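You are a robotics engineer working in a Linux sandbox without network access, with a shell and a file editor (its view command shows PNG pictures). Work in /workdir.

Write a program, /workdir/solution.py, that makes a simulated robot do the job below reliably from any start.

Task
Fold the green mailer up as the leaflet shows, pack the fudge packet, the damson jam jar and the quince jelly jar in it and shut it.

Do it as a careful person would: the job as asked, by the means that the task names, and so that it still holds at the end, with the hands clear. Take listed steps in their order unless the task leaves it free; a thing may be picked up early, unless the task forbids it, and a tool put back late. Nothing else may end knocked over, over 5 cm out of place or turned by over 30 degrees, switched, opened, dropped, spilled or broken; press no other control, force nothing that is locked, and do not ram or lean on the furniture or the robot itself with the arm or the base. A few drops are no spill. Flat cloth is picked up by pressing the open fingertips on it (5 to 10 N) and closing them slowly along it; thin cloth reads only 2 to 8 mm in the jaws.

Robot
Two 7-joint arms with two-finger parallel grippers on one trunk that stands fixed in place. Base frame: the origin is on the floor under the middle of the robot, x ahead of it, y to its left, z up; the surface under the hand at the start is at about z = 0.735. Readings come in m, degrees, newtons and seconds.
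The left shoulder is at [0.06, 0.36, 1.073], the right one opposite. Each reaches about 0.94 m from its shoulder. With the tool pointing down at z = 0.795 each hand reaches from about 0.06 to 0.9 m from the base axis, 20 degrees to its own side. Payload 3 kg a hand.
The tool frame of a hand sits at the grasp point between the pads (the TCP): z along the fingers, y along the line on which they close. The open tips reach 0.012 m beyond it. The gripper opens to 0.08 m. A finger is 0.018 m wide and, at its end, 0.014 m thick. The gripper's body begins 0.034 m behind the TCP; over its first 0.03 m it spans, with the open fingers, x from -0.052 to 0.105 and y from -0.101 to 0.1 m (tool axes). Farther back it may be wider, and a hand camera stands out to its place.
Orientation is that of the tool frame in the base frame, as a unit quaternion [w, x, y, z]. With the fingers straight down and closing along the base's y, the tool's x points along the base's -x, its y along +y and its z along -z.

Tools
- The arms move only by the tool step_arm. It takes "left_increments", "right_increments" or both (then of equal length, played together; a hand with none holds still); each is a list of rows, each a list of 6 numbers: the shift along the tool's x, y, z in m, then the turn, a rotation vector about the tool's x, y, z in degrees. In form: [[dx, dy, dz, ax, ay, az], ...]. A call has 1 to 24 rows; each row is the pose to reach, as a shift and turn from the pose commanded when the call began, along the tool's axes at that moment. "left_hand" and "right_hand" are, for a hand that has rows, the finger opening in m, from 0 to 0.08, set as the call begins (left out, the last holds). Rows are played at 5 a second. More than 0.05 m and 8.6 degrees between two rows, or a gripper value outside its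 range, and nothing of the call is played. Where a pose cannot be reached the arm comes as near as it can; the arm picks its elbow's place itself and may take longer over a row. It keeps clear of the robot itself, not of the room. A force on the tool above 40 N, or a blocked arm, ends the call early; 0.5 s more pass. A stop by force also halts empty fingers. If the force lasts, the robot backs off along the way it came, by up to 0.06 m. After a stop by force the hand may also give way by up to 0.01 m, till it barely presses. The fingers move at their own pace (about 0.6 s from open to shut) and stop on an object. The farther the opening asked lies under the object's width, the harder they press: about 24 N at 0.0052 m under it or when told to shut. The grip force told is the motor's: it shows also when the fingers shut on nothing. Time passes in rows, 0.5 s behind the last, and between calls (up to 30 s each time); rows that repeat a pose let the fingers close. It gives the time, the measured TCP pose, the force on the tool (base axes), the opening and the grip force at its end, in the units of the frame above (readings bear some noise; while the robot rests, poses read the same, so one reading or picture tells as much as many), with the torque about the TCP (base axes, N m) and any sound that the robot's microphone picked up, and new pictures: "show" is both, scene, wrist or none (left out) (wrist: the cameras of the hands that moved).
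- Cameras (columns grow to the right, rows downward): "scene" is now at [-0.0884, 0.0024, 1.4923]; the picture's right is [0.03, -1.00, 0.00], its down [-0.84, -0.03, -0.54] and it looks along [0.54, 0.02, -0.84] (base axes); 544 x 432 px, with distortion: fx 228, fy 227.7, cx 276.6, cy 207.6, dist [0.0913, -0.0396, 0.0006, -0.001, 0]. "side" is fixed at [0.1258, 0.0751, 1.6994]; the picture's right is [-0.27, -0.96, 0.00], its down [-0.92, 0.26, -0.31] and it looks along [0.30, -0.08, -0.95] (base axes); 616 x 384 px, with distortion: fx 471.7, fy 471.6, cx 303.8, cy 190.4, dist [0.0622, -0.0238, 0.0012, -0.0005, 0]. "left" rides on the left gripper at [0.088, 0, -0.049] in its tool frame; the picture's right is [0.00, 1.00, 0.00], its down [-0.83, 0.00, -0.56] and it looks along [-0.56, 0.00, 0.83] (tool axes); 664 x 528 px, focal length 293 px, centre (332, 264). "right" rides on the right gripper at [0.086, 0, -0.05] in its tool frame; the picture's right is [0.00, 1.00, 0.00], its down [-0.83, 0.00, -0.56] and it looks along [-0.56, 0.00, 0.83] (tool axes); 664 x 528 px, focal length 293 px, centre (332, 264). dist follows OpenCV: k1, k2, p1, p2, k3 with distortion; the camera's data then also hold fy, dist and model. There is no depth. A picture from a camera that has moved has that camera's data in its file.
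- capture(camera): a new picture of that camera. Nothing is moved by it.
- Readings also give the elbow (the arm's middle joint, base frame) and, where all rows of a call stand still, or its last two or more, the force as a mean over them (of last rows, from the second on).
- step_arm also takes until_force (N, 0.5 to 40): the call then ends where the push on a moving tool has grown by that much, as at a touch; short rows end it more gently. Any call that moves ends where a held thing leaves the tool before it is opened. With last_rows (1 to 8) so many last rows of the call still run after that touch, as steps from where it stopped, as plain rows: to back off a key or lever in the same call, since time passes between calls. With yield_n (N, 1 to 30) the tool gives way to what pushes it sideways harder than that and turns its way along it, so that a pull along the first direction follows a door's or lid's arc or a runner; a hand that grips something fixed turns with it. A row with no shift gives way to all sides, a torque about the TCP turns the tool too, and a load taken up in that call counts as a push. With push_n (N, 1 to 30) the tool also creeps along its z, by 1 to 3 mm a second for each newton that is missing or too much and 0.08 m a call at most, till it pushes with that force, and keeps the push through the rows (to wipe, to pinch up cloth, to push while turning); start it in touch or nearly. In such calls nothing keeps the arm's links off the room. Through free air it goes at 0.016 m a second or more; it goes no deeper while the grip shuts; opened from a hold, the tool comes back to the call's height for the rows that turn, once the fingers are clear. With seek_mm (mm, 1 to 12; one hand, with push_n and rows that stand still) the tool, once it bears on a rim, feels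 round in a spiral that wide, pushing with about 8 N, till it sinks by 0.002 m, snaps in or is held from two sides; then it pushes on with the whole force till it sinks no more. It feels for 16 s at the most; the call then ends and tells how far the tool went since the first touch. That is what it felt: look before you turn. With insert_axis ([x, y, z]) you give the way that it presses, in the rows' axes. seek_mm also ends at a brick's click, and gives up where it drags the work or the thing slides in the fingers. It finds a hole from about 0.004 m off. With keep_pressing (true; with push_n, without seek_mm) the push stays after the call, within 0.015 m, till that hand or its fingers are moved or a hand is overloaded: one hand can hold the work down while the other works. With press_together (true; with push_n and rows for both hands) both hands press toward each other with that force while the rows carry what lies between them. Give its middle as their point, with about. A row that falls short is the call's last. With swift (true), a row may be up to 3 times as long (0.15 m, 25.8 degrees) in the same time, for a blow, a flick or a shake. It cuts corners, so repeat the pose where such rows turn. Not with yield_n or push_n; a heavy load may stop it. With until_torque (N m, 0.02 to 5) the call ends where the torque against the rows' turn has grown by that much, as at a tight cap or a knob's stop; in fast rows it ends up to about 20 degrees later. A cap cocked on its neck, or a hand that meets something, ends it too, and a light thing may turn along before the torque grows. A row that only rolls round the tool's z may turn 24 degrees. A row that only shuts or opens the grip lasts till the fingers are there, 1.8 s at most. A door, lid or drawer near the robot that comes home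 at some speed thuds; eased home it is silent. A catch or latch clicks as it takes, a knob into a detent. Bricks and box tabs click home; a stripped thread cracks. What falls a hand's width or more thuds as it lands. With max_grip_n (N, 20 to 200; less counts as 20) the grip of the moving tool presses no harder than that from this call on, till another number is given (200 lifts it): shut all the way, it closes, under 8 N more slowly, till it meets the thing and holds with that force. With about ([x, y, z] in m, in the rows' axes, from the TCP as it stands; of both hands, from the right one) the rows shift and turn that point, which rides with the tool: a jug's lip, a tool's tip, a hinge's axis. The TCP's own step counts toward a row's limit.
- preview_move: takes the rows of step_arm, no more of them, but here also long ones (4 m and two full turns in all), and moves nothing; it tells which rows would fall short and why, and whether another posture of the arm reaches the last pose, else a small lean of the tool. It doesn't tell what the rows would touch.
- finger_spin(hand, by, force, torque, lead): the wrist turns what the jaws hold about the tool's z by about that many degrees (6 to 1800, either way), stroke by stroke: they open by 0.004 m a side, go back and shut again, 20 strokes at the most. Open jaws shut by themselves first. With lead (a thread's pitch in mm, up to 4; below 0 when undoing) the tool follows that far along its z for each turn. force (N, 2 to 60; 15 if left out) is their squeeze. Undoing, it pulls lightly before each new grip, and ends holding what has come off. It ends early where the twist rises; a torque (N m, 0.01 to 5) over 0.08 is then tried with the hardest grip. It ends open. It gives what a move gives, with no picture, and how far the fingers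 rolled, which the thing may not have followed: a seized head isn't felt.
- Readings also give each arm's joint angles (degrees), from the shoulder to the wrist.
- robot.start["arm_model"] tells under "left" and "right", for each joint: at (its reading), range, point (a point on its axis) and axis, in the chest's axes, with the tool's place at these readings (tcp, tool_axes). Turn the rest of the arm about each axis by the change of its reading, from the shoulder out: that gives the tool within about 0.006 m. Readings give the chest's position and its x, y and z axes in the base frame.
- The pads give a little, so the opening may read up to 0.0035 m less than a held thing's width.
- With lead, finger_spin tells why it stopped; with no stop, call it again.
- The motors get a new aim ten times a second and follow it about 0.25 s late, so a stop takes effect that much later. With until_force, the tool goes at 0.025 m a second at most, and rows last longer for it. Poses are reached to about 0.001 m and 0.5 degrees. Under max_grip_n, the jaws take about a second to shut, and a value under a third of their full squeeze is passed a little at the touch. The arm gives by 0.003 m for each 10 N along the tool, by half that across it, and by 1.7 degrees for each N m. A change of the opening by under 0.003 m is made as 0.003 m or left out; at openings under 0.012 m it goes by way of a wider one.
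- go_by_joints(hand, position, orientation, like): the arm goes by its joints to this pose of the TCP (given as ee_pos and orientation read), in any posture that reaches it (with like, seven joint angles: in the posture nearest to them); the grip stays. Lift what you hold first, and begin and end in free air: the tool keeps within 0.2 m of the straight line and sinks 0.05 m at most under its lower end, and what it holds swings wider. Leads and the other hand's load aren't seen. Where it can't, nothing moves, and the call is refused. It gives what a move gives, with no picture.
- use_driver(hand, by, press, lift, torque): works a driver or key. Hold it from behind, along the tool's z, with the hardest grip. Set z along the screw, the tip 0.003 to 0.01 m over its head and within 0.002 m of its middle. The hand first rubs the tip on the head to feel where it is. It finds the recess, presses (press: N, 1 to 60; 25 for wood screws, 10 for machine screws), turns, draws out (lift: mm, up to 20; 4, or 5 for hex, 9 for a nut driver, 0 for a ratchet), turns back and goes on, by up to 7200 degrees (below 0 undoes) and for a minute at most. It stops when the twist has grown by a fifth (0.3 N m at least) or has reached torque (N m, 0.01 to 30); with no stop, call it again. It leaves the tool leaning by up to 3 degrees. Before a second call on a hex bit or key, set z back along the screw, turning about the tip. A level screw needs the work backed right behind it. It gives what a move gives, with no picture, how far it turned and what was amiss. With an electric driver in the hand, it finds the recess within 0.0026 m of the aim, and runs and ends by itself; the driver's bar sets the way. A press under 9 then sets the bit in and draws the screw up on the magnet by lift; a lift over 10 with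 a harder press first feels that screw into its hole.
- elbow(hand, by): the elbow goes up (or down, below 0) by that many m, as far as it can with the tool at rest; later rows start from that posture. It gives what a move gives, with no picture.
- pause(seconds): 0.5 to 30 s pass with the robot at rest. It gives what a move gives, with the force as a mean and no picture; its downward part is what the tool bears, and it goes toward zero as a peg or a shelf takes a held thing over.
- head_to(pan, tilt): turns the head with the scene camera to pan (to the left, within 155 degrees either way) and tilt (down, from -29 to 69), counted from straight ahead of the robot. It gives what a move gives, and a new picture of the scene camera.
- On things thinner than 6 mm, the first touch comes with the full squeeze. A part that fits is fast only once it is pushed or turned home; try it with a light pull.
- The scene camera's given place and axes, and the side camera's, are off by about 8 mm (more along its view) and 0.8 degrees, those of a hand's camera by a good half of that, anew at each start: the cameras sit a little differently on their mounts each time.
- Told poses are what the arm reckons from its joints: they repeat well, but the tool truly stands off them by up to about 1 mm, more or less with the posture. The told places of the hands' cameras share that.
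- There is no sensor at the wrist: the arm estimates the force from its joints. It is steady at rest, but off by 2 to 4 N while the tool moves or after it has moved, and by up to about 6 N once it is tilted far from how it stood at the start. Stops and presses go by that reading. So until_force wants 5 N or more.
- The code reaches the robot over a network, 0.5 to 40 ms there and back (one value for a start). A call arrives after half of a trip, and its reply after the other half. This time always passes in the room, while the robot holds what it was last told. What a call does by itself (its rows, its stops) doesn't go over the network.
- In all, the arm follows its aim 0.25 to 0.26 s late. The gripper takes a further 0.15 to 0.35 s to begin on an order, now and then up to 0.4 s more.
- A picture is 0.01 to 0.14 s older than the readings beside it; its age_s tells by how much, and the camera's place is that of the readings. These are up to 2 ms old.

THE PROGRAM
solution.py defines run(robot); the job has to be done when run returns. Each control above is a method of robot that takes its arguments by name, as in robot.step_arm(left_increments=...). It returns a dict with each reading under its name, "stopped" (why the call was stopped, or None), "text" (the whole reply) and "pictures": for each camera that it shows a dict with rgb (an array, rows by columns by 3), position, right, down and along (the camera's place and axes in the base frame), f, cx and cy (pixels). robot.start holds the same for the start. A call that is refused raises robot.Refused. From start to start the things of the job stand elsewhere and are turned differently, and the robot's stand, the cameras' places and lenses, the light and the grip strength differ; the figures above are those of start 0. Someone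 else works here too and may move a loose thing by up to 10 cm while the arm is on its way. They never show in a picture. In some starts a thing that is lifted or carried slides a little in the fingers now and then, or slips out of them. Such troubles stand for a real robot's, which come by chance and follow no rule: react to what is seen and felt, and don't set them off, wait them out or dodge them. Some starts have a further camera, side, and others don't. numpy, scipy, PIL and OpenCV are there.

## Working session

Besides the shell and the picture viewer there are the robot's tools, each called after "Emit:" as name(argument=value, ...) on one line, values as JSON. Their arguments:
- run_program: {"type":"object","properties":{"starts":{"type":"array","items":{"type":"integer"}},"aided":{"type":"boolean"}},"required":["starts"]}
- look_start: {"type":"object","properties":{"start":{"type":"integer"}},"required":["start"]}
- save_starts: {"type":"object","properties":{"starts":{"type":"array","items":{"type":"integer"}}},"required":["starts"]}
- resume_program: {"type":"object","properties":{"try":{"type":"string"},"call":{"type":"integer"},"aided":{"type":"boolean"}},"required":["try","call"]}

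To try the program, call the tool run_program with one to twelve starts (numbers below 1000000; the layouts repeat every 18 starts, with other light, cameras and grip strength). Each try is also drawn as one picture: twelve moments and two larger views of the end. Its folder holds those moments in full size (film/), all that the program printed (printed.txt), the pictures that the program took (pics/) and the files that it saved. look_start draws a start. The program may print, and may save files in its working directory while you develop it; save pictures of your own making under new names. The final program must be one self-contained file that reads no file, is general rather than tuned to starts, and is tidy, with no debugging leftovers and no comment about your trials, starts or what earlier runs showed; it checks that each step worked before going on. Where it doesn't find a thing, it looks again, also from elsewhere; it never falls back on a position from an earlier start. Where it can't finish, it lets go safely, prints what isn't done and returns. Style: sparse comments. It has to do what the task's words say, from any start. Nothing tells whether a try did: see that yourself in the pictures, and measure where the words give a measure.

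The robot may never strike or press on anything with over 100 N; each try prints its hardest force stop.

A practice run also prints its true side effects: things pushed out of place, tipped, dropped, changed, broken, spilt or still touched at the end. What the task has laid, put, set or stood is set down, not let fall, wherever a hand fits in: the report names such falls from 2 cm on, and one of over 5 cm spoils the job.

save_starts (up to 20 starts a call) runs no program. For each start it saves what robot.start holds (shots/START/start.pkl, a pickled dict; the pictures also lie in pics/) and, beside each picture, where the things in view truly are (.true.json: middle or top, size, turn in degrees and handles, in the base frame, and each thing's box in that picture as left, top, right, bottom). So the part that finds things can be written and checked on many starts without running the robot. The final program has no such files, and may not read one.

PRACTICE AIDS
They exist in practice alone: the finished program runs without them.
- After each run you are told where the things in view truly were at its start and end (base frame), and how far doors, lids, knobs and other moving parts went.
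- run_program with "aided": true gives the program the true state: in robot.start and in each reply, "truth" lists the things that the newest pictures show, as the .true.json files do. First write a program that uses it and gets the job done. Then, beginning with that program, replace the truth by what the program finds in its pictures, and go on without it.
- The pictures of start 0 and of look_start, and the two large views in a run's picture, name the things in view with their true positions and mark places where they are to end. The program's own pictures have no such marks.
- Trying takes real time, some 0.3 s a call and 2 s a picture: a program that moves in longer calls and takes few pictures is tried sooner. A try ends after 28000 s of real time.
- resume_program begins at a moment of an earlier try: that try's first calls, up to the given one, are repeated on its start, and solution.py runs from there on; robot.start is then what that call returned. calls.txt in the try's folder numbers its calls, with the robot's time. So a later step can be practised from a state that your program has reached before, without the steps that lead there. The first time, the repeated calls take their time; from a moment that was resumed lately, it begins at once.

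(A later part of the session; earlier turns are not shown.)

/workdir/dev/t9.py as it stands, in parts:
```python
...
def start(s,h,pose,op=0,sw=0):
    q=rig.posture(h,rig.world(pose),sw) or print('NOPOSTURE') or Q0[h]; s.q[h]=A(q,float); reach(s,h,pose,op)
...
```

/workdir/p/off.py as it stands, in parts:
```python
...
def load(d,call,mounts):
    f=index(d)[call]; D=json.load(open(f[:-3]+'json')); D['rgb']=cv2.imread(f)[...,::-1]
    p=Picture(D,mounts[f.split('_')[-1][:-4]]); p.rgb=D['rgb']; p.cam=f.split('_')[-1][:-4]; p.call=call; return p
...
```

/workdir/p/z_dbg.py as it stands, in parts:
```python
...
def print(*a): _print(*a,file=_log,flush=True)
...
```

```bash
cd /workdir/p; cat x_item.py; cat d_pack.py
```

```text
HOVER = 105


def nip(rig, h, width):
    """Closes the jaws in steps until they hold something soft."""
    for jaws in width + np.arange(1, -18, -3):
        rig.grip(h, jaws, 6, max_grip_n=20)
        if rig.now[h + '_grip_force'] > 6:
            return


def holds(rig, h, item):
    return abs(rig.opening(h) - item.width + 2) < 7 and rig.now[h + '_grip_force'] > 2


def grasp(rig, h, item, bearings, height):
    """The handiest bearing for an item, and the turn from it that its shape, its neighbours and the arm ask for."""
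    parts = np.vstack([BULK, (0, 47, TIP), (0, -47, TIP)])

    def cost(R, a):
        p, Q = at(rz(a) @ R, item.place() + (0, 0, height))
        low = [b[:2] for b in parts @ Q.T + p if b[2] < TABLE + 48]
        room = min([45, *(np.linalg.norm(b - other.place()[:2]) for b in low for other in rig.items if other is not item)])
        return 30 * (45 - room) + abs(a) + max(rig.posture(h, (p + (0, 0, z), Q), 25)[0] for z in (0, HOVER - height))

    turns = wrap(item['yaw'] + vec(0, 180)) if item.period > 1 else (0, -45, 45, -90, 90)
    least, i, a = min((cost(R, a) + 30 * i, i, a) for i, R in enumerate(bearings) for a in turns)
    if least == np.inf:
        raise Trouble(f'the {item.name} is out of reach')
    return bearings[i], a


def take(rig, h, item, bearings, height):
    """Picks an item up by a little. It is looked at again on the way down, as it may have been moved."""
    def pose(z):
        turned = a + wrap(item['yaw'] - a, 180) if item.period > 1 else a
        return rig.local(at(rz(turned) @ R, item.place() + (0, 0, z)))

    level = None
    for _ in range(14):
        if level is None:
            level, (R, a) = HOVER, grasp(rig, h, item, bearings, height)
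            rig.travel(h, pose(level), level, 80, 25)
        was = item.place()
        if follow(snap(rig, h), item, item.loose, .55) < .25:
            print('unseen', level)  #D
            if level == HOVER:
                find(rig, item)
            level = None
            continue
        error(rig, f'take {level}', item)  #D
        settled, level = level < HOVER and np.linalg.norm(item.place() - was) < 8, 60
        rig.go(h, pose(level), step=25)
        if not settled:
            continue
        if rig.go(h, pose(height), step=8, until_force=9, strict=False):
            if item.period > 1:
                nip(rig, h, item.width)
            else:
                rig.grip(h, 0, 6, max_grip_n=200)
            if holds(rig, h, item) and rig.by(h, 0, 0, 12, step=5, strict=False) and holds(rig, h, item):
                rig.load = h
                return R
        say(rig, 'missed', h)  #D
        rig.grip(h, 80, max_grip_n=200)
        level = None
    raise Trouble(f'the {item.name} could not be picked up')


def set_down(rig, h, item, pose):
    """Lowers a held item until it stands, and lets go."""
    rig.go(h, pose, step=5, until_force=9, strict=False)
    held = holds(rig, h, item)
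    rig.grip(h, item.width + 5, max_grip_n=200)
    rig.load = None
    return held


def park(rig, item, pictures):
    """Stands an item aside, out of the way of the blank and the hands."""
    h = HANDS[int(item['y'] < rig.box['y'])]
    others = [other.place()[:2] for other in rig.items if other is not item]
    near, out, height = (560, 330, 5) if item.period > 1 else (380, 470, 12)
    ring = np.array(circle(55, 12))
    spots = [vec(x, MIDDLE + SIGN[h] * y) for x in range(near, 641, 20) for y in (out, out + 30, out + 60)]
    spots = [p for p in spots if all(np.linalg.norm(p - o) > 105 for o in others)
             and (bare(pictures, p + ring) | (np.linalg.norm(p + ring - item.place()[:2], axis=1) < 60)).all()]
    if not spots:
        raise Trouble(f'there is no room to stand the {item.name} aside')
    spot = min(spots, key=lambda p: np.linalg.norm(p - item.place()[:2]) + abs(p[0] - 460) + 2 * abs(p[1]))
    for _ in range(4):
        R = take(rig, h, item, (hand(180, 0, 18), hand(180, 0, 33)), height)
        way = np.linspace(item.place()[:2], spot, 20)
        lift = 47 if min(np.linalg.norm(way - o, axis=1).min() for o in others) < 85 else 12
        rig.by(h, 0, 0, lift - 12, step=12, strict=False)
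        if rig.go(h, at(R, (*spot, height + lift)), at(R, (*spot, height + 10)), step=16, swing=6, strict=False) \
                and set_down(rig, h, item, at(R, (*spot, height))):
            item.update(x=spot[0], y=spot[1], yaw=0)
            rig.grip(h, 70, 2)
            return rest(rig, h)
        say(rig, 'lost', h)  #D
        item['x'], item['y'] = rig.pose(h)[0][:2]
        if holds(rig, h, item):
            set_down(rig, h, item, at(rig.pose(h)[1], (item['x'], item['y'], height)))
        rig.grip(h, 80, max_grip_n=200)
    raise Trouble(f'the {item.name} could not be stood aside')


def clear_table(rig):
    pictures = survey(rig)
    for item in sorted(rig.items, key=lambda item: -abs(item['y'])):
        if item.period > 1 or item['y'] < MIDDLE + 450:
            park(rig, item, pictures)


def lower_in(rig, h, item, R, height, down, end):
    """Carries a held item low to the box, lowers it where there is room, and slides it to its place."""
    def go(x, y, z, step, **kw):
        return rig.go(h, at(R, (x, y, z)), step=step, swing=6, strict=False, **kw) and holds(rig, h, item)

    side = 230 * SIGN[h]
    if not (rig.by(h, 0, 0, 35, step=8, strict=False) and go(side, -15, height + 47, 16)):
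        return False
    see(rig, HANDS[h == 'left'], 'scene')
    if not go(side, -15, height + 90, 12):
        return False
    try:
        rig.jump(h, at(R, (down[0], down[1] - 10, height + 90)), 25)
    except Trouble:
        return False
    return go(*down[:2], height + 68, 10) and go(*down, 7, until_force=12) and set_down(rig, h, item, end)


def leave_box(rig, h):
    rig.rise(h, 90, 12)
    rig.by(h, 0, -30, 75)
    rest(rig, h)
    look(rig,'in',*CAMERAS,only='back')  #D


def inside(rig, jar):
    """Where the lid of a jar is seen in the box, if it is."""
    see(rig)
    places = np.stack(np.meshgrid(np.arange(-62, 63, 2), np.arange(-28, 29, 2)), -1).reshape(-1, 2)
    lids = np.insert(places[:, None] + np.vstack([circle(r, 16) for r in (9, 17, 21)]), 2, 43, axis=-1)
    seen = [p.read(jar.colour, p.project(lids @ rig.axes.T + rig.origin)[0]) for p in snap(rig, *HANDS)]
    score = ramp(np.array(seen), 0, .4).mean((0, 2))
    if score.max() < .3:
        return None
    return np.average(places, 0, np.maximum(0, score - .9 * score.max()))


def settle(rig, h, jar, R, end, fell):
    """A jar that fell in, or is in the way of the next one or of the flap, is gripped again and slid to its place."""
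    for doubtful in fell, False:
        place = inside(rig, jar)
        print('inside', place, end[0][:2])  #D
        if place is None or (not doubtful and abs(place[0] - end[0][0]) < 12 and place[1] > end[0][1] - 3):
            return
        grip = at(R, (np.clip(place[0], -33, 36), np.clip(place[1] + 4, -20, 21), 33.5))
        rig.jump(h, shifted(grip, 0, -30, 120), 25)
        rig.go(h, (grip[0] - 48 * R[:, 2], R), jaws=jar.width + 13, step=20)
        if rig.go(h, grip, step=7, until_force=9, strict=False):
            rig.grip(h, 0, 6)
            say(rig,'regrip',h)  #D
            set_down(rig, h, jar, end if holds(rig, h, jar) else grip)
        leave_box(rig, h)


def stow(rig, item, height, lean, tilt, down, end, twist=0):
    """Puts an item into the box. One that slips out on the way is looked for and fetched again."""
    R, jar = ry(tilt) @ hand(-90, -90, lean), item.period == 1
    end = at(rz(twist) @ R, end)
    for _ in range(4):
        h = HANDS[int(item['y'] < rig.box['y'])]
        take(rig, h, item, [hand(0, 0, lean)], height)
        placed = lower_in(rig, h, item, R, height, down, end)
        x, y, _ = rig.pose(h)[0]
        say(rig,f'down {placed}',h)  #D
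        if not placed:
            item['x'], item['y'] = rig.measured(h)[0][:2]
            below = at(rig.aim(h)[1], (x, y + 4, down[2] if abs(x) < 130 else height))
            set_down(rig, h, item, below if holds(rig, h, item) else rig.aim(h))
        leave_box(rig, h)
        if placed or (jar and inside(rig, item) is not None) or (abs(x) < 75 and abs(y) < 40 and not outside(rig, item)):
            return settle(rig, h, item, R, end, not placed) if jar else None
    raise Trouble(f'the {item.name} could not be put in')


def outside(rig, item):
    see(rig)
    if hunt(snap(rig), item, item.loose, 160) < .4:
        return False
    x, y, _ = rig.local((item.place(), DOWN))[0]
    return abs(x) > 95 or abs(y) > 55


def pack(rig):
    """Everything ends well back from the front wall, where the flap has to go down."""
    fudge, *jars = rig.items
    far, near = sorted(jars, key=lambda jar: -jar['x'])
    stow(rig, fudge, 5, 20, 6, (-32, 2, 25.5), (-35, 7.5, 25.5))
    stow(rig, far, 29, 22, 0, (26, 17, 33.5), (0, 20, 32.5))
    stow(rig, near, 29, 22, 0, (33, -18, 33.5), (36, -8, 32.5), 10)
```

```bash
cd /workdir/runs; ls | tail -14; d=175_start112; ls $d; sed -n 325,375p $d/calls.txt | cut -c1-260; cat $d/printed.txt | tail -20; ls $d/pics | sed -n 1,400p | tr '\n' ' '
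```

```text
174_start110
174_start86
175_start111
175_start112
175_start113
175_start114
175_start115
175_start116
175_start117
175_start118
175_start119
175_start120
175_start121
175_start122
calls.txt
film
film.png
pics
printed.txt
solution.py
325 633.4 s step_arm
326 634.1 s step_arm
327 634.8 s step_arm
328 637.3 s step_arm
329 639.0 s step_arm
330 640.0 s step_arm
331 645.1 s go_by_joints
332 645.1 s capture
333 645.1 s capture
334 645.1 s capture
335 651.5 s go_by_joints
336 652.7 s step_arm
337 653.5 s step_arm
338 653.5 s capture
339 654.4 s step_arm
340 654.4 s capture
341 655.1 s step_arm
342 657.6 s step_arm
343 658.9 s step_arm
344 660.0 s step_arm
345 660.7 s go_by_joints
346 661.4 s step_arm
347 662.1 s step_arm
348 662.1 s capture
349 663.4 s step_arm
350 663.4 s capture
351 664.2 s step_arm
352 666.9 s step_arm
353 670.6 s step_arm
354 672.7 s step_arm
355 674.4 s step_arm
356 676.5 s step_arm
357 677.6 s step_arm
358 679.2 s step_arm
359 681.7 s step_arm
360 681.7 s capture
361 681.7 s capture
362 683.1 s step_arm
363 685.3 s go_by_joints
364 687.2 s step_arm
365 689.6 s step_arm
366 690.5 s step_arm
367 692.0 s step_arm
368 693.5 s step_arm
369 694.6 s step_arm
370 699.3 s go_by_joints
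371 705.7 s go_by_joints
372 707.0 s step_arm
373 707.7 s step_arm
374 707.7 s capture
375 708.6 s step_arm
The mailer is folded, packed and shut.
000_left.json 000_left.png 000_right.json 000_right.png 000_scene.json 000_scene.png 000_side.json 000_side.png 001_scene.json 001_scene.png 004_scene.json 004_scene.png 005_scene.json 005_scene.png 007_left.json 007_left.png 010_left.json 010_left.png 013_left.json 013_left.png 015_right.json 015_right.png 018_right.json 018_right.png 020_right.json 020_right.png 025_left.json 025_left.png 027_left.json 027_left.png 046_left.json 046_left.png 048_left.json 048_left.png 067_right.json 067_right.png 069_right.json 069_right.png 087_left.json 087_left.png 088_right.json 088_right.png 089_scene.json 089_scene.png 102_left.json 102_left.png 103_right.json 103_right.png 104_scene.json 104_scene.png 116_left.json 116_left.png 117_right.json 117_right.png 118_scene.json 118_scene.png 123_right.json 123_right.png 124_scene.json 124_scene.png 182_left.json 182_left.png 183_scene.json 183_scene.png 189_left.json 189_left.png 190_right.json 190_right.png 191_scene.json 191_scene.png 198_left.json 198_left.png 199_scene.json 199_scene.png 221_left.json 221_left.png 222_scene.json 222_scene.png 233_right.json 233_right.png 234_scene.json 234_scene.png 256_right.json 256_right.png 257_scene.json 257_scene.png 323_left.json 323_left.png 324_right.json 324_right.png 325_scene.json 325_scene.png 367_left.json 367_left.png 368_right.json 368_right.png 369_scene.json 369_scene.png 373_right.json 373_right.png 375_right.json 375_right.png 383_right.json 383_right.png 385_right.json 385_right.png 396_left.json 396_left.png 397_scene.json 397_scene.png 410_left.json 410_left.png 412_left.json 412_left.png 420_right.json 420_right.png 421_scene.json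 421_scene.png 431_left.json 431_left.png 432_right.json 432_right.png 433_scene.json 433_scene.png 434_left.json 434_left.png 435_right.json 435_right.png 439_left.json 439_left.png 441_left.json 441_left.png 448_right.json 448_right.png 449_scene.json 449_scene.png 459_left.json 459_left.png 460_right.json 460_right.png 461_scene.json 461_scene.png 462_left.json 462_left.png 463_right.json 463_right.png 464_left.json 464_left.png 465_right.json 465_right.png 466_scene.json 466_scene.png 489_left.json 489_left.png 490_right.json 490_right.png 491_scene.json 491_scene.png 516_left.json 516_left.png 517_scene.json 517_scene.png 525_left.json 525_left.png 526_scene.json 526_scene.png 552_left.json 552_left.png 553_right.json 553_right.png 554_scene.json 554_scene.png 
```

```bash
cd /workdir/p; cat a_base.py; cat y_main.py
```

```text
"""Folds a roll-end mailer from its flat blank, packs it and shuts it. Lengths are in mm, angles in degrees."""
import re
from contextlib import suppress

import cv2
import numpy as np
from scipy.ndimage import map_coordinates
from scipy.spatial.transform import Rotation

TABLE, MIDDLE, TIP = 735.0, 10.0, 12.3
DOWN = np.diag([-1.0, 1.0, -1.0])
HANDS = ('left', 'right')
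CAMERAS = (*HANDS, 'scene')
SIGN = {'left': 1, 'right': -1}
# Corners of the gripper's body, plug and camera in the tool frame.
BULK = np.array([(x, s * y, z) for s in (-1, 1) for x, y, z in (
    (-20, 100, -34), (20, 100, -34), (-32, 100, -92), (32, 100, -92), (-52, 17, -40), (72, 16, -36), (108, 16, -36))])


class Trouble(Exception):
    """A step did not come out as planned."""


class Dropped(Trouble):
    """The card slipped out of the jaws."""


def vec(*a):
    return np.array(a, float)


def cs(a):
    return np.cos(np.radians(a))


def sn(a):
    return np.sin(np.radians(a))


def wrap(a, period=360):
    return (a + period / 2) % period - period / 2


def turn(axis, a):
    x, y, z = axis
    k = np.array([[0, -z, y], [z, 0, -x], [-y, x, 0.0]])
    return np.eye(3) + sn(a) * k + (1 - cs(a)) * k @ k


def rx(a):
    return turn((1, 0, 0), a)


def ry(a):
    return turn((0, 1, 0), a)


def rz(a):
    return turn((0, 0, 1), a)


def hand(camera, toward=0, lean=0):
    """Fingers down, camera at one azimuth, the wrist leaning toward another."""
    return turn((-sn(toward), cs(toward), 0), lean) @ rz(camera - 180) @ DOWN


def at(R, point, x=0, y=0):
    """The pose that puts the point x, y of the fingertips' end face there."""
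    return np.asarray(point, float) - R @ vec(x, y, TIP), R


def shifted(pose, *d):
    return pose[0] + vec(*d), pose[1]


# Parent panel, point and axis of each crease, in the mailer's own frame: x along the base, y toward the lid.
HINGES = {'front': ('base', (0, -49), (-1, 0)), 'back': ('base', (0, 49), (1, 0)),
          'lid': ('back', (0, 112), (1, 0)), 'flap': ('lid', (0, 206.6), (1, 0))}
for _end, _s in (('L', -1), ('R', 1)):
    for _name, _parent, _x in (('fear', 'front', 87.4), ('bear', 'back', 87.4), ('out', 'base', 90.8),
                               ('top', 'out' + _end, 153.8), ('in', 'top' + _end, 160.6), ('wing', 'lid', 79.6)):
        HINGES[_name + _end] = (_parent, (_s * _x, 0), (0, -_s))


def panel(name, folds):
    if name == 'base':
        return np.eye(3), vec(0, 0, 1.5)
    parent, point, axis = HINGES[name]
    R, t = panel(parent, folds)
    Q, point = turn((*axis, 0), folds.get(name, 0)), vec(*point, 0)
    return R @ Q, t + R @ (point - Q @ point)


def tipping(a):
    """Rolls the mailer backward about the crease of its back wall."""
    crease = vec(0, 49, 1.5)
    return rx(-a), crease - rx(-a) @ crease


def on(name, folds, x, y, z=0):
    """Where a point of the flat blank is once the card is folded."""
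    R, t = panel(name, folds)
    return R @ vec(x, y, z) + t


def against(R, name, folds, x, y, face=-1, gap=0):
    """The pose in which the shut fingertips touch a panel's outer (-1) or inner face."""
    normal = panel(name, folds)[0][:, 2] * face
    off = 1.5 + gap + 9 * abs(normal @ R[:, 0]) + 14 * abs(normal @ R[:, 1])
    return at(R, on(name, folds, x, y) + normal * off)


class Rig:
    """The two arms, moved in mm in a frame that lies on the table."""

    def __init__(self, robot):
        self.robot, self.now = robot, robot.start
        self.frame()
        self.goal = {h: self.measured(h) for h in HANDS}
        self.heard, self.clicks, self.load = '', 0, None
        self.mounts = {camera: np.zeros(6) for camera in CAMERAS}
        self.box, *self.items = things()
        self.folds = {}
        self.site, self.turning, self.wall = vec(470, 60), None, -np.inf
        self.arms = {h: {k: np.array(v, float) for k, v in self.now['arm_model'][h].items()} for h in HANDS}
        self.chest = 1000 * vec(*self.now['chest position']), np.array(self.now['chest axes']).T

    def call(self, name, **kw):
        reply = getattr(self.robot, name)(**kw)
        if 'left_ee_pos' in reply:
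            self.now = reply
        self.clicks += 'click' in reply.get('text', '')
        return reply

    def frame(self, x=0, y=0, yaw=0, tip=0):
        R, t = tipping(tip)
        self.where, self.origin, self.axes = vec(x, y, yaw, tip), vec(x, y, TABLE) + rz(yaw) @ t, rz(yaw) @ R

    def measured(self, h):
        w, x, y, z = self.now[h + '_orientation']
        return 1000 * vec(*self.now[h + '_ee_pos']), Rotation.from_quat([x, y, z, w]).as_matrix()

    def local(self, pose):
        return self.axes.T @ (pose[0] - self.origin), self.axes.T @ pose[1]

    def world(self, pose):
        return self.origin + self.axes @ pose[0], self.axes @ pose[1]

    def pose(self, h):
        return self.local(self.measured(h))

    def aim(self, h):
        return self.local(self.goal[h])

    def force(self, h):
        return self.axes.T @ vec(*self.now[h + '_wrist_force'])

    def opening(self, h):
        return 1000 * self.now[h + '_opening']

    def pinches(self, h):
        return 1.5 < self.opening(h) < 9

    def rows(self, paths, step, swing):
        """Cuts paths with equally many poses into rows that are played together."""
        rows, last = {h: [] for h in paths}, dict(self.goal)
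        for poses in zip(*paths.values()):
            ends = {h: self.world(p) for h, p in zip(paths, poses)}
            spin = {h: Rotation.from_matrix(last[h][1].T @ R).as_rotvec() for h, (_, R) in ends.items()}
            n = max(max(np.linalg.norm(ends[h][0] - last[h][0]) / step, np.degrees(np.linalg.norm(spin[h])) / swing)
                    for h in ends)
            n = max(1, int(np.ceil(n - 1e-6)))
            for h, (p, _) in ends.items():
                p0, R0 = last[h]
                rows[h] += [(p0 + (p - p0) * i / n, R0 @ Rotation.from_rotvec(spin[h] * i / n).as_matrix())
                            for i in range(1, n + 1)]
            last.update(ends)
        return rows

    def move(self, paths, step=40, swing=8, jaws=None, strict=True, holder=None, **kw):
        """Follows the paths, while the holder keeps the card. Unless strict, a stop or a pose out of reach only ends it."""
        rows, jaws = self.rows(paths, step, swing), jaws or {}
        self.heard = ''
        if min((BULK @ R[2]).min() + p[2] for h in rows for p, R in rows[h]) < TABLE - 1:
            raise Trouble('the hand would meet the table')
        args = {h + '_hand': jaws[h] / 1000 for h in jaws if jaws[h] is not None}
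        jolts = 0
        for _ in range(40):
            for h in paths:
                p0, R0 = self.goal[h]
                args[h + '_increments'] = [
                    np.r_[R0.T @ (p - p0) / 1000, Rotation.from_matrix(R0.T @ R).as_rotvec(degrees=True)].tolist()
                    for p, R in rows[h][:24]]
            reply = self.call('step_arm', **args, **kw)
            self.heard += reply['text']
            if holder and self.opening(holder) < 1.5:
                trace(self, reply); print('  DROPPED')  #D
                self.goal.update({h: self.measured(h) for h in paths})
                raise Dropped('the mailer slipped out of the jaws')
            stop, short = reply['stopped'], 'as far as the arm can' in reply['text']
            if not stop and not short:
                self.goal.update({h: rows[h][:24][-1] for h in paths})
                rows, args = {h: rows[h][24:] for h in paths}, {}
                if not any(rows.values()):
                    return True
                continue
            trace(self, reply)  #D
            wanted, self.goal = self.goal, {h: self.measured(h) for h in HANDS}
            # A stop also relaxes the idle hand, which has to bear down again.
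            for h in set(HANDS) - set(paths):
                if np.linalg.norm(wanted[h][0] - self.goal[h][0]) > 1.5:
                    self.go(h, self.local(wanted[h]), step=3, strict=strict)
            if not strict:
                return False
            # Card that gives way between the jaws is taken for a lost load, and one jolt may be card that caught.
            jolts += 'left the tool' not in (stop or '')
            if short or jolts > 1:
                raise Trouble('a pose is out of reach' if short else 'the arm met something')
            done = int(re.search(r'row (\d+)', stop + reply['text']).group(1)) - 1
            rows = self.rows({h: [*map(self.local, rows[h][done:])] for h in paths}, step, swing)
        raise Trouble('the arm keeps being stopped')

    def go(self, h, *poses, step=40, swing=8, jaws=None, **kw):
        return self.move({h: poses}, step, swing, {h: jaws}, **kw)

    def by(self, h, *d, **kw):
        return self.go(h, shifted(self.aim(h), *d), **kw)

    def grip(self, h, jaws, rows=4, **kw):
        return self.go(h, *[self.aim(h)] * rows, jaws=jaws, **kw)

    def probe(self, h, step, most, force=4):
        """Goes on in steps until the hand bears on something; the first step has to be free."""
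        way = vec(*step) / np.linalg.norm(step)
        self.by(h, *step)
        free = self.force(h)
        for _ in range(most):
            self.by(h, *step)
            if (free - self.force(h)) @ way > force:
                return self.pose(h)[0]
        raise Trouble('nothing was felt where it should be')

    def chain(self, h, q):
        """The joints' places and axes, and the tool's pose, at these joint angles."""
        model = self.arms[h]
        R, t, points, spins = self.chest[1], self.chest[0], [], []
        for point, axis, a in zip(1000 * model['point'], model['axis'], q - model['at']):
            points.append(R @ point + t)
            spins.append(R @ axis / np.linalg.norm(axis))
            Q = turn(spins[-1], a)
            R, t = Q @ R, Q @ (t - points[-1]) + points[-1]
        return np.array(points), np.array(spins), R @ (1000 * model['tcp']) + t, R @ model['tool_axes'].T

    def room(self, h, q):
        """How far the elbow and the forearm stay from the wall at the table's right end."""
        p, spin, _, _ = self.chain(h, q)
        bulges = p[3] + 55 * spin[3], p[3] - 55 * spin[3], p[5] - 80 * spin[5], p[5] - 80 * spin[5] - 150 * spin[4], p[5]
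        return min(b[1] for b in bulges) - 55 - self.wall

    def solve(self, h, pose, q):
        low, high = self.arms[h]['range'].T
        for _ in range(40):
            points, spins, tcp, R = self.chain(h, q)
            miss = np.r_[pose[0] - tcp, 300 * Rotation.from_matrix(pose[1] @ R.T).as_rotvec()]
            if np.linalg.norm(miss) < 1:
                cramp = np.maximum(0, 40 - np.minimum(q - low, high - q)).sum()
                return abs(q[4]) + 3 * cramp + 5 * max(0, 10 - q[5]), [*map(float, q)]
            J = np.vstack([np.cross(spins, tcp - points).T, 300 * spins.T])
            J[:, 2] = 0
            d = np.degrees(J.T @ np.linalg.solve(J @ J.T + 100 * np.eye(6), miss))
            q = np.clip(q + d * min(1, 20 / np.abs(d).max()), low + 3, high - 3)
        return np.inf, []

    def posture(self, h, pose, swivel=0):
        """How cramped a pose in the base frame is, and its joint angles with the elbow up and clear of the wall."""
        found = [(np.inf, [])]
        for other in swivel, 25 - swivel, -30, -60:
            cost, q = min(self.solve(h, pose, vec(0, 25, other, 130, q5, 40, q7)) for q5, q7 in (
                (0, -30), (70, -130), (-70, 60), (70, 20), (-70, -100), (130, -140), (-130, -20)))
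            if q:
                lack = max(0, 20 - self.room(h, q))
                found.append((cost + abs(other - swivel) + 20 * lack, q))
                if not lack:
                    break
        return min(found)

    def jump(self, h, pose, swivel=0):
        """A long way through free air, gone by the joints so that the elbow does not wander."""
        p, R = self.world(pose)
        x, y, z, w = map(float, Rotation.from_matrix(R).as_quat())
        like = self.posture(h, (p, R), swivel)[1]
        if not like:
            print('  NO POSTURE', h, p.round())  #D
            return self.go(h, pose)
        try:
            reply = self.call('go_by_joints', hand=h, position=[*map(float, p / 1000)], orientation=[w, x, y, z], like=like)
        except self.robot.Refused:
            print('  REFUSED jump', h, p.round())  #D
            return self.go(h, pose)
        self.goal[h] = self.measured(h)
        if np.abs(vec(*like) - self.now[h + '_joint angles']).max() > 30: print('  POSTURE', np.round(like)); say(self, '', h)  #D
        if reply['stopped']:
            trace(self, reply)  #D
            raise Trouble('the arm met something')

    def rise(self, h, height, step=40):
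        p, R = self.aim(h)
        if p[2] < height - 1:
            self.go(h, (vec(*p[:2], height), R), step=step)

    def travel(self, h, pose, height, jaws=None, swivel=0):
        """Up to that height, across, and down to the pose."""
        self.rise(h, height)
        self.jump(h, (vec(*pose[0][:2], max(height, pose[0][2])), pose[1]), swivel)
        self.go(h, (vec(*pose[0][:2], min(max(height, pose[0][2]), pose[0][2] + 35)), pose[1]), jaws=jaws)
        self.go(h, pose, step=12)


def give_up(rig):
    """Sets down what is held, opens both hands and takes them clear."""
    rig.goal = {h: rig.measured(h) for h in HANDS}
    for h in HANDS:
        try:
            if rig.load == h:
                rig.by(h, 0, 0, 20 - rig.aim(h)[0][2], step=5, until_force=9, strict=False)
            rig.grip(h, min(80, rig.opening(h) + 25), strict=False)
            p, R = rig.aim(h)
            rig.go(h, (p - 60 * R[:, 2], R), step=10, strict=False)
            rest(rig, h)
        except (Trouble, rig.robot.Refused) as trouble:
            print(f'The {h} hand could not be taken clear: {trouble}')


STEPS = (('lay the blank ready', (clear_table, pin_blank)),
         ('fold the front and back walls', (crease_walls,)),
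         ('fold the ears and side walls', (prepare_sides,)),
         ('lock the side walls', (lock_left, lock_right)),
         ('pack the fudge and the jars', (pack,)),
         ('shut the lid', (crease_wings, crease_flap, ease_wing, shut)))


def run(robot):
    rig = Rig(robot)
    for i, (_, stages) in enumerate(STEPS):
        try:
            for stage in stages:
                stage(rig)
        except (Trouble, robot.Refused) as trouble:
            give_up(rig)
            print(f'Stopped: {trouble}. Not done:', '; '.join(name for name, _ in STEPS[i:]))
            return
    print('The mailer is folded, packed and shut.')
```

```bash
cd /workdir/runs/175_start112/pics; python3 -c "
from PIL import Image
n=['373_right','375_right','383_right','385_right','367_left','368_right']
ims=[Image.open(x+'.png').convert('RGB') for x in n[:4]]
W=Image.new('RGB',(664*2,528*2))
for i,m in enumerate(ims): W.paste(m,(664*(i%2),528*(i//2)))
W.save('/workdir/dev/v112.png')
import json
for x in n[:4]: print(x,json.load(open(x+'.json'))['position'])
"; sed -n 335,372p ../calls.txt | cut -c1-200 | head -5
```

```text
373_right [0.6628, -0.3202, 0.8684]
375_right [0.6628, -0.3186, 0.8233]
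383_right [0.6685, -0.3203, 0.869]
385_right [0.7111, -0.2995, 0.824]
335 651.5 s go_by_joints
336 652.7 s step_arm
337 653.5 s step_arm
338 653.5 s capture
339 654.4 s step_arm
```

View /workdir/dev/v112.png

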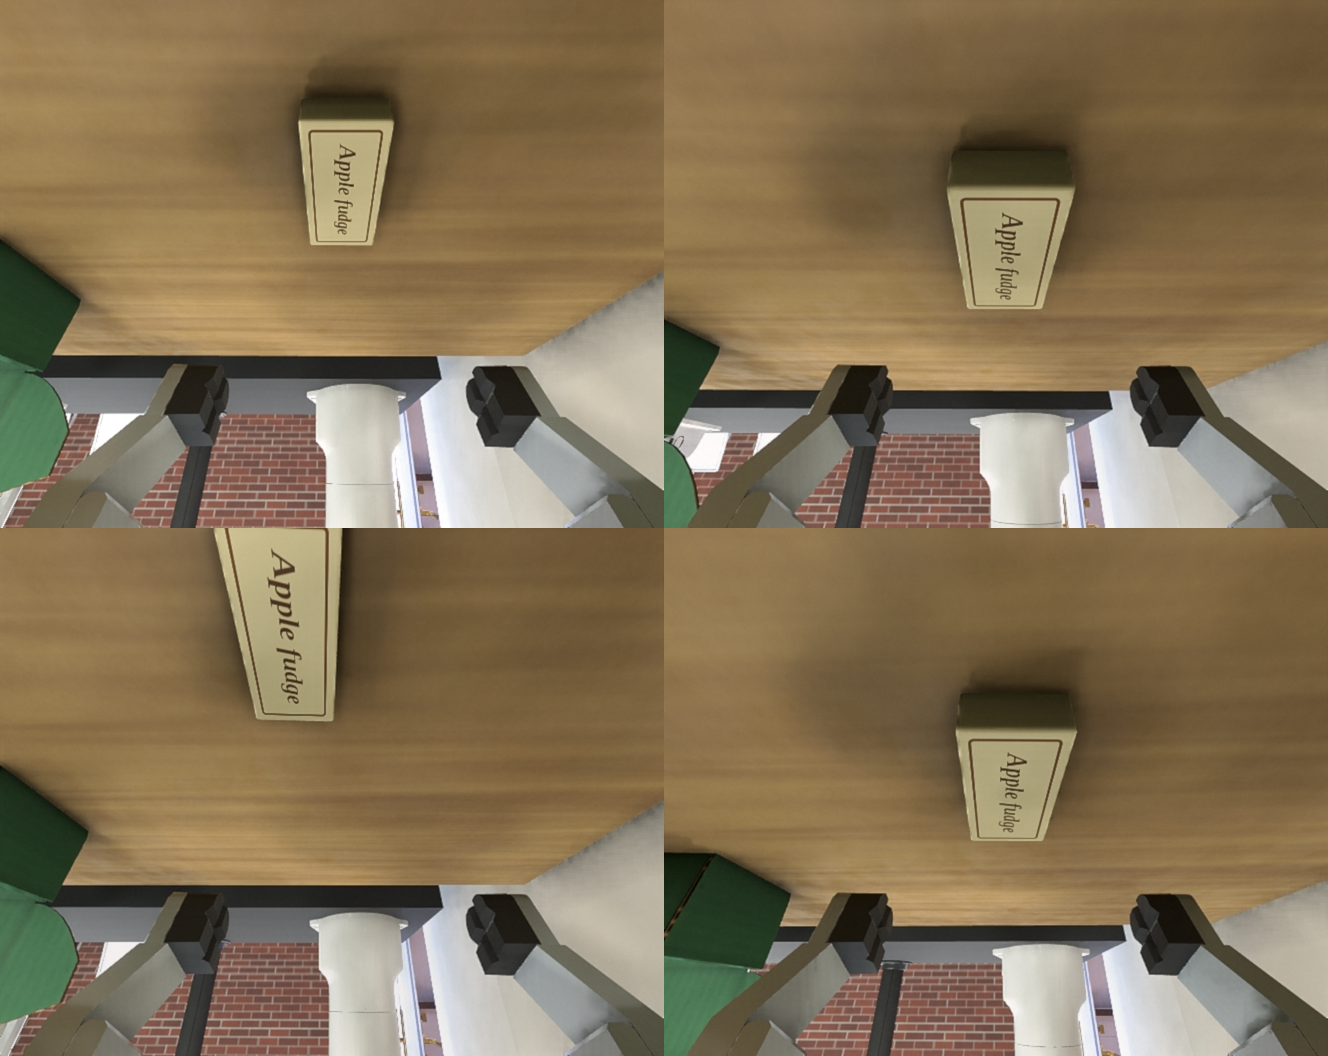

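```bash
cd /workdir; cat > solution.py <<'E'
def run(robot):
    print(robot.start.get('text'))
    print(robot.start.get('stopped'))
    for t in robot.start.get('truth', []): print(t)
E
```

```text
(no output)
```

Emit:
resume_program(try="175_start112", call=342)

```text
start 112: the program ran to its end; ended at 658 s after 0 calls; force stops 0; side effects: treat fudge broken; treat fudge is still touched; picture: runs/176_start112/film.png
truly, at the start (base frame, m): green mailer middle [0.458, 0.042, 0.736], turned 40.0 degrees; fudge packet middle [0.344, -0.242, 0.744], turned 117.0 degrees; green mailer inside top [0.455, 0.046, 0.738], turned 40.0 degrees; damson jam jar middle [0.414, 0.286, 0.755], turned -87.0 degrees; quince jelly jar middle [0.563, 0.285, 0.755], turned -8.0 degrees; green mailer right lid wing middle [0.435, 0.23, 0.736], turned to 0.0 degrees (shut 90.0, open 0.0); green mailer right back ear middle [0.491, 0.173, 0.736], turned to 0.0 degrees (shut 90.0, open 0.0); green mailer front wall middle [0.509, -0.019, 0.736], turned to 0.0 degrees (shut 90.0, open 0.0); green mailer right front ear middle [0.592, 0.051, 0.736], turned to -0.0 degrees (shut 90.0, open 0.0); green mailer right inner wall middle [0.605, 0.164, 0.736], turned to -0.0 degrees (shut 90.0, open 0.0); green mailer right wall top middle [0.579, 0.143, 0.736], turned to -0.0 degrees (shut 90.0, open 0.0); green mailer right outer wall middle [0.552, 0.121, 0.736], turned to -0.0 degrees (shut 90.0, open 0.0); leaflet middle [0.863, 0.07, 0.868], turned -96.0 degrees; green mailer lid middle [0.356, 0.165, 0.736], turned to -0.0 degrees (shut 90.0, open 0.0); green mailer left front ear middle [0.424, -0.088, 0.736], turned to -0.0 degrees (shut 90.0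, open 0.0); green mailer back wall middle [0.406, 0.105, 0.736], turned to -0.0 degrees (shut 90.0, open 0.0)
truly, at the end (base frame, m): green mailer middle [0.473, 0.008, 0.736], turned 87.0 degrees; fudge packet middle [0.607, -0.297, 0.744], turned 178.0 degrees; green mailer inside top [0.469, 0.008, 0.738], turned 87.0 degrees; damson jam jar middle [0.459, 0.48, 0.755], turned -87.0 degrees; quince jelly jar middle [0.581, 0.48, 0.755], turned -9.0 degrees; green mailer right lid wing middle [0.429, 0.113, 0.847], turned to 1.4 degrees (shut 90.0, open 0.0); green mailer right wall top middle [0.478, 0.096, 0.799], turned to 90.6 degrees (shut 90.0, open 0.0); green mailer right outer wall middle [0.478, 0.099, 0.768], turned to 89.6 degrees (shut 90.0, open 0.0); green mailer right back ear middle [0.45, 0.097, 0.767], turned to 89.4 degrees (shut 90.0, open 0.0); green mailer right inner wall middle [0.478, 0.092, 0.769], turned to 88.7 degrees (shut 90.0, open 0.0); green mailer right front ear middle [0.506, 0.094, 0.767], turned to 89.5 degrees (shut 90.0, open 0.0); green mailer left front ear middle [0.496, -0.081, 0.767], turned to 89.4 degrees (shut 90.0, open 0.0); green mailer tuck flap middle [0.421, 0.011, 0.922], turned to 0.2 degrees (shut 90.0, open 0.0); green mailer left outer wall middle [0.468, -0.083, 0.768], turned to 89.6 degrees (shut 90.0, open 0.0); green mailer left wall top middle [0.468, -0.079, 0.8], turned to 89.1 degrees (shut 90.0, open 0.0); green mailer left inner wall middle [0.468, -0.076, 0.769], turned to 90.3 degrees (shut 90.0, open 0.0)
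truly, parts that move: green mailer right lid wing turns from 90 (shut) to 0 (open) degrees: 0 at the start, 0 to 4.2 on the way, 1.4 at the end; green mailer right back ear turns from 90 (shut) to 0 (open) degrees: 0 at the start, 0 to 133.5 on the way, 89.4 at the end; green mailer front wall turns from 90 (shut) to 0 (open) degrees: 0 at the start, -13.9 to 105.5 on the way, 89.4 at the end; green mailer right front ear turns from 90 (shut) to 0 (open) degrees: -0 at the start, -0 to 156 on the way, 89.5 at the end; green mailer right inner wall turns from 90 (shut) to 0 (open) degrees: -0 at the start, -0 to 113.3 on the way, 88.7 at the end; green mailer right wall top turns from 90 (shut) to 0 (open) degrees: -0 at the start, -0 to 99.2 on the way, 90.6 at the end; green mailer right outer wall turns from 90 (shut) to 0 (open) degrees: -0 at the start, -0 to 112 on the way, 89.6 at the end; green mailer lid turns from 90 (shut) to 0 (open) degrees: -0 at the start, -0.8 to 5.8 on the way, -0.8 at the end
time: 657.6
left_ee_pos: [0.4698, 0.2611, 0.9404]
left_orientation: [0.38, 0.596, -0.596, 0.38]
left_wrist_force: [3.2, 0.3, -1.3]
left_moment: [0.16, 0.15, -0.44]
left_opening: 0.05
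left_grip_force: 0.0
left_joint angles: [-27.2, 3.6, 18.4, 146.0, 68.8, 72.1, 32.1]
left_elbow: [0.159, 0.382, 1.3839]
right_ee_pos: [0.5699, -0.3196, 0.7677]
right_orientation: [-0.002, 0.985, 0.0, -0.174]
right_wrist_force: [-3.2, -1.3, -0.3]
right_moment: [0.32, -0.31, -0.03]
right_opening: 0.0799
right_grip_force: 0.1
right_joint angles: [-18.8, 36.4, 22.6, 117.4, -16.1, 50.1, -165.1]
right_elbow: [0.3061, -0.41, 1.2821]
right joints allow a turn about the tool's z of: [330.0, -70.0]
chest position: [-0.0001, 0.0001, 1.0731]
chest axes: [[1.0, 0.0, 0.0], [0.0, 1.0, 0.0], [0.0, 0.0, 1.0]]
head pan, tilt: [-0.1, 54.9]
stopped in row 6 (right hand): the force on the tool changed by as much as was asked; the commanded pose now lies on the row's line, as far along as the tool got
stopped in row 6 (right hand): the force on the tool changed by as much as was asked; the commanded pose now lies on the row's line, as far along as the tool got
```

```bash
cd /workdir; cp sol_clean4.py solution.py
```

```text
(no output)
```

```bash
cd /workdir/p; cat mk.py; cat fin.py; cat z_dbg.py | head -120; cat xh.py | head -40
```

```text
#!/usr/bin/env python3
"""mk.py [stop=STAGE] [run=N from=STAGE] [v=1] [x=extra.py]"""
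import sys,json,glob
a=dict(x.split('=') for x in sys.argv[1:])
files='a_base v_eye w_look x_item b_flat c_side d_pack e_shut y_main z_dbg'.split()
s=''.join(open(f'/workdir/p/{f}.py').read() for f in files)
if 'x' in a: s+=open('/workdir/p/'+a['x']).read()
if 'stop' in a: s+=f"STOP={a['stop']!r}\n"
if 'v' in a: s+="VERBOSE=True\n"
if 'run' in a:
    d=glob.glob(f"/workdir/runs/{int(a['run']):03d}_"+('start'+a['s'] if 's' in a else '*'))[0]; S=json.load(open(d+'/states.json'))[a['from']]
    s+=f"RESUME={(a.get('as',a['from']),S)!r}\n"; print(d.split('/')[-1],S['call'])
open('/workdir/solution.py','w').write(s); compile(s,'s','exec')
#!/usr/bin/env python3
import ast,builtins,re
s=''.join(open(f'/workdir/p/{f}.py').read() for f in 'a_base v_eye w_look x_item b_flat c_side d_pack e_shut y_main'.split())
s=''.join(l for l in s.splitlines(True) if not l.rstrip().endswith('#D'))
t=ast.parse(s)
stored={n.id for n in ast.walk(t) if isinstance(n,ast.Name) and isinstance(n.ctx,ast.Store)}|{n.name for n in ast.walk(t) if isinstance(n,(ast.FunctionDef,ast.ClassDef))}|{n.arg for n in ast.walk(t) if isinstance(n,ast.arg)}|{(a.asname or a.name) for n in ast.walk(t) if isinstance(n,(ast.Import,ast.ImportFrom)) for a in n.names}|{n.name for n in ast.walk(t) if isinstance(n,ast.ExceptHandler)}
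loaded={n.id for n in ast.walk(t) if isinstance(n,ast.Name) and isinstance(n.ctx,ast.Load)}|{n.attr for n in ast.walk(t) if isinstance(n,ast.Attribute)}
print('undefined',{n.id for n in ast.walk(t) if isinstance(n,ast.Name)}-stored-set(dir(builtins)))
print('unused',stored-loaded)
for f in ast.walk(t):
    if isinstance(f,ast.FunctionDef):
        st={n.id for n in ast.walk(f) if isinstance(n,ast.Name) and isinstance(n.ctx,ast.Store)}|{n.arg for n in ast.walk(f) if isinstance(n,ast.arg)}
        u=st-{n.id for n in ast.walk(f) if isinstance(n,ast.Name) and isinstance(n.ctx,ast.Load)}-{'_'}
        if u: print('unused in',f.name,u)
print('long',[(i+1,len(l)) for i,l in enumerate(s.splitlines()) if len(l)>125], 'lines',s.count('\n'),'prints',s.count('print('))
open('/workdir/solution.py','w').write(s)

import json, time as _time, traceback
TRUE={'base':'green mailer','front':'front wall','back':'back wall','lid':'lid','flap':'tuck flap'}
for n,w in(('L','left'),('R','right')):
    for k,v in(('fear','front ear'),('bear','back ear'),('out','outer wall'),('top','wall top'),('in','inner wall'),('wing','lid wing')): TRUE[k+n]=w+' '+v
MID={'base':(0,0),'front':(0,-80),'back':(0,80.6),'lid':(0,159.4)}
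for n,s in(('L',-1),('R',1)):
    for k,v in(('fear',(108.8,-79)),('bear',(108.8,79)),('out',(122.4,0)),('top',(157.3,0)),('in',(191.3,0)),('wing',(102.5,159.1))): MID[k+n]=(s*v[0],v[1])
TH,NEW,COUNT,LOG,STATES={},{},[0],{},{}
_call=Rig.call; _print=print; _log=open('log.txt','w'); ROOM=[999,0]
def print(*a): _print(*a,file=_log,flush=True)
def _counted(self,name,**kw):
    COUNT[0]+=1; r=_call(self,name,**kw)
    ROOM[:]=min(ROOM,[round(min(999,self.room('right',vec(*self.now['right_joint angles']))-(self.wall<-900)*0)),COUNT[0]])
    if name=='capture':
        LOG[COUNT[0]]=r.get('truth') or []
        for x in LOG[COUNT[0]]: k=x['name'].replace('green mailer ',''); TH[k]=NEW[k]=x
    else: NEW.clear()
    return r
Rig.call=_counted
def extra(t): return ' | '.join(l for l in t.split('\n') if l and not l.startswith(('time','left_','right_','chest','head','left joints','right joints','stops so','truth')))
def trace(rig,reply):
    if 'as was asked' in (reply['stopped'] or ''): return
    print('  MSG',COUNT[0],extra(reply['text'])[:200]); say(rig,'  ',*HANDS)
def say(rig,tag,*hs):
    for h in hs: print(f"{tag} {h[0]} p={rig.pose(h)[0].round().astype(int)} F={rig.force(h).round().astype(int)} o={rig.opening(h):.0f} q={np.round(rig.now[h+'_joint angles']).astype(int)}".replace('  ',' '))
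def true_box(TH=TH,new=NEW):
    folds={k:TH[v]['now'] for k,v in TRUE.items() if 'now' in TH.get(v,{})}
    def fresh(k): return k=='base' or (TRUE[k] in new and fresh(HINGES[k][0]))
    ks=[k for k in MID if TRUE[k] in new and fresh(k)]
    m=TH.get('green mailer')
    if m is None: return None,folds
    if len(ks)<2: return (m['centre'][0]*1000,m['centre'][1]*1000,m['yaw']),folds
    P=np.array([on(k,folds,*MID[k])[:2] for k in ks]); Q=np.array([new[TRUE[k]]['centre'][:2] for k in ks])*1000
    a=(P-P.mean(0))@[1,1j]; b=(Q-Q.mean(0))@[1,1j]; yaw=np.degrees(np.angle((b*a.conj()).sum()))
    pose=(*(Q.mean(0)-rz(yaw)[:2,:2]@P.mean(0)),yaw)
    for w,e in(('back','bear'),('front','fear')):
        for k in(e+'L',e+'R'):
            if TRUE[w] not in new and TRUE[k] in new:
                c=rz(-yaw)@(vec(*new[TRUE[k]]['centre'])*1000-vec(*pose[:2],735))
                folds[w]=min(np.arange(0,120,.5),key=lambda a:np.linalg.norm(on(k,{**folds,w:a},*MID[k])-c)); TH[TRUE[w]]={'now':folds[w]}
    return pose,folds
def error(rig,tag,item=None):
    if not TH:
        t=rig.box if item is None else item
        return print(COUNT[0],tag,t.name[:6],' '.join(f'{k}={v:.0f}' for k,v in t.items() if abs(v)>4 and k!='z'))
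    if item is not None:
        x=TH.get(item.name)
        if x: print(COUNT[0],tag,item.name[:6],f"at {item['x']:.0f},{item['y']:.0f} err {item['x']-1000*x['centre'][0]:.1f},{item['y']-1000*x['centre'][1]:.1f}",f"{wrap(item['yaw']-x['yaw'],180):.1f}"*(item.period>10),f"tilt{x['tilt']}"*(x['tilt']>0))
        return
    pose,folds=true_box(); b=rig.box; d=rz(-pose[2])@vec(b['x']-pose[0],b['y']-pose[1],0)
    print(COUNT[0],tag,f"at {pose[0]:.0f},{pose[1]:.0f},{pose[2]:.0f} err {d[0]:.1f},{d[1]:.1f},{wrap(b['yaw']-pose[2]):.1f}",' '.join(f"{k}={v:.0f}{'?'*(TRUE[k] not in NEW)}"+f"({b[k]-v:+.0f})"*int(abs(b[k]-v)>3) for k,v in folds.items() if abs(v)>4 or abs(b[k]-v)>4),f"t{TH['green mailer']['tilt']}"*(TH['green mailer']['tilt']>0))
def look(rig,tag,*cams,only=None):
    if not TH: return
    for c in cams or ('scene',): rig.call('capture',camera=c)
    pose,folds=true_box(); m=TH['green mailer']
    d=rig.axes.T@(vec(*pose[:2],735)-rig.origin)
    print(COUNT[0],tag,' '.join(f"{k}={v:.0f}{'?'*(TRUE[k] not in NEW)}" for k,v in folds.items() if abs(v)>2.5 and (only is None or k in only.split())),f"|{d[0]:.0f},{d[1]:.0f},{wrap(pose[2]-np.degrees(np.arctan2(rig.axes[1,0],rig.axes[0,0]))):.1f}",f"t{m['tilt']}"*(m['tilt']>0))
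def gf(rig,h): return f"g={rig.now[h+'_grip_force']:.1f}"+' CLICK'*('click' in rig.heard)
VERBOSE=False; ONLY='back lid flap wingL wingR'
def st(rig,s,t):
    A=WORKER[s]; e=END[s]
    F=rig.force(A).round(); M=(rig.axes.T@rig.now[A+'_moment']).round(2); g=gf(rig,A); tail=f"{g} op{rig.opening(A):.1f} {rig.pose(A)[0].round()} {F} {M}"
    if not TH or not VERBOSE: return print(COUNT[0],t,tail)
    for c in CAMERAS: rig.call('capture',camera=c)
    pose,f=true_box(); f={**dict.fromkeys(TRUE,np.nan),**f}; o=f['out'+e]; t2=o+f['top'+e]; i=t2+f['in'+e]
    d=rig.axes.T@(vec(*pose[:2],735)-rig.origin)
    q=lambda k:'?'*(TRUE[k] not in NEW)
    print(COUNT[0],t,f"f{f['front']:.0f}{q('front')} b{f['back']:.0f}{q('back')} l{f['lid']:.0f} o{o:.1f}{q('out'+e)} t{f['top'+e]:.1f}{q('top'+e)} tab{q('in'+e)}={90.83+63.02*cs(o)+6.78*cs(t2)+63.9*cs(i):.2f},{1.5+63.02*sn(o)+6.78*sn(t2)+63.9*sn(i):.1f}",tail,f"box{d[0]:.0f},{d[1]:.0f},{wrap(pose[2]-np.degrees(np.arctan2(rig.axes[1,0],rig.axes[0,0]))):.1f}",'T%s'%TH['green mailer']['tilt'])
def mark(rig,name):
    STATES[name]=dict(call=COUNT[0],mounts={k:v.tolist() for k,v in rig.mounts.items()},things=[{k:float(v) for k,v in t.items()} for t in (rig.box,*rig.items)],
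        origin=rig.origin.tolist(),axes=rig.axes.tolist(),site=list(map(float,rig.site)),folds=dict(rig.folds),more={k:float(v) for k,v in vars(rig).items() if isinstance(v,(float,int))},aided=bool(TH))
    print('@',COUNT[0],name,f"t={rig.now['time']:.0f}",'room',ROOM); ROOM[0]=999
def restore(rig,S):
    COUNT[0]=S['call']; rig.origin,rig.axes,rig.site=np.array(S['origin']),np.array(S['axes']),np.array(S['site']); vars(rig).update(S['more']); rig.where=vec(*rig.origin[:2],np.degrees(np.arctan2(rig.axes[1,0],rig.axes[0,0])),0); rig.folds=S.get('folds',dict(front=62,back=56))
    for k,v in S['mounts'].items(): rig.mounts[k][:]=v
    for t,v in zip((rig.box,*rig.items),S['things']): t.update(v)
    for x in rig.robot.start.get('truth') or (): TH[x['name'].replace('green mailer ','')]=x
RESUME=STOP=None
STAGES=[f for _,fs in STEPS for f in fs]
def run(robot):
    rig=Rig(robot); names=[f.__name__ for f in STAGES]; first=0
    if RESUME: restore(rig,RESUME[1]); first=names.index(RESUME[0])
    try:
        for f in STAGES[first:]:
            if f.__name__==STOP: break
            mark(rig,f.__name__); f(rig)
        else: print('DONE'); _print('DONE')
        mark(rig,STOP or 'end')
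    except Exception as e:
        for p in print,_print: p('FAILED',COUNT[0],repr(e),[f'{x.name}:{x.lineno}' for x in traceback.extract_tb(e.__traceback__)][1:])
    json.dump(STATES,open('states.json','w')); json.dump(LOG,open('truth.json','w'))
exec_=None
def items_in(rig):
    pose,folds=true_box()
    print('   items',' '.join(f"{it.name[:3]}{(rz(-pose[2])@(vec(*x['centre'])*1000-vec(*pose[:2],735))).round(1)}t{x['tilt']}"+'?'*(it.name not in NEW) for it in rig.items for x in [TH.get(it.name)] if x))
_look=look
def look(rig,tag,*cams,only=None):
    _look(rig,tag,*cams,only=only)
    if TH and tag in('L60','eased','in'): items_in(rig)
def held(rig,h,item,tag):
    for c in (h,'scene',HANDS[h=='left']): rig.call('capture',camera=c)
    x=TH.get(item.name); p,R=rig.measured(h); w=vec(*x['centre'])*1000
    print(COUNT[0],' held',item.name[:3],tag,'tool',(R.T@(w-p)).round(1),'box',rig.local((w,R))[0].round(1),'t',x['tilt'],'?'*(item.name not in NEW),'tip',(rig.pose(h)[0]+rig.pose(h)[1][:,2]*TIP).round(1),f'o{rig.opening(h):.1f}',rig.force(h).round(), 'F')
def lower_in(rig, h, item, R, height, down, end):
    def go(x, y, z, step, **kw):
        ok=rig.go(h, at(R, (x, y, z)), step=step, swing=6, strict=False, **kw) and holds(rig, h, item)
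        held(rig,h,item,f'go{z:.0f} {ok}'); return ok
    held(rig,h,item,'taken')
    side = 230 * SIGN[h]
    if not (rig.by(h, 0, 0, 35, step=8, strict=False) and go(side, -15, height + 47, 16)):
        return False
    see(rig, HANDS[h == 'left'], 'scene')
    if not go(side, -15, height + 90, 12):
        return False
    try:
        rig.jump(h, at(R, (down[0], down[1] - 10, height + 90)), 25)
    except Trouble:
        return False
    held(rig,h,item,'jumped')
    return go(*down[:2], height + 68, 10) and go(*down, 7, until_force=12) and set_down(rig, h, item, end)
```

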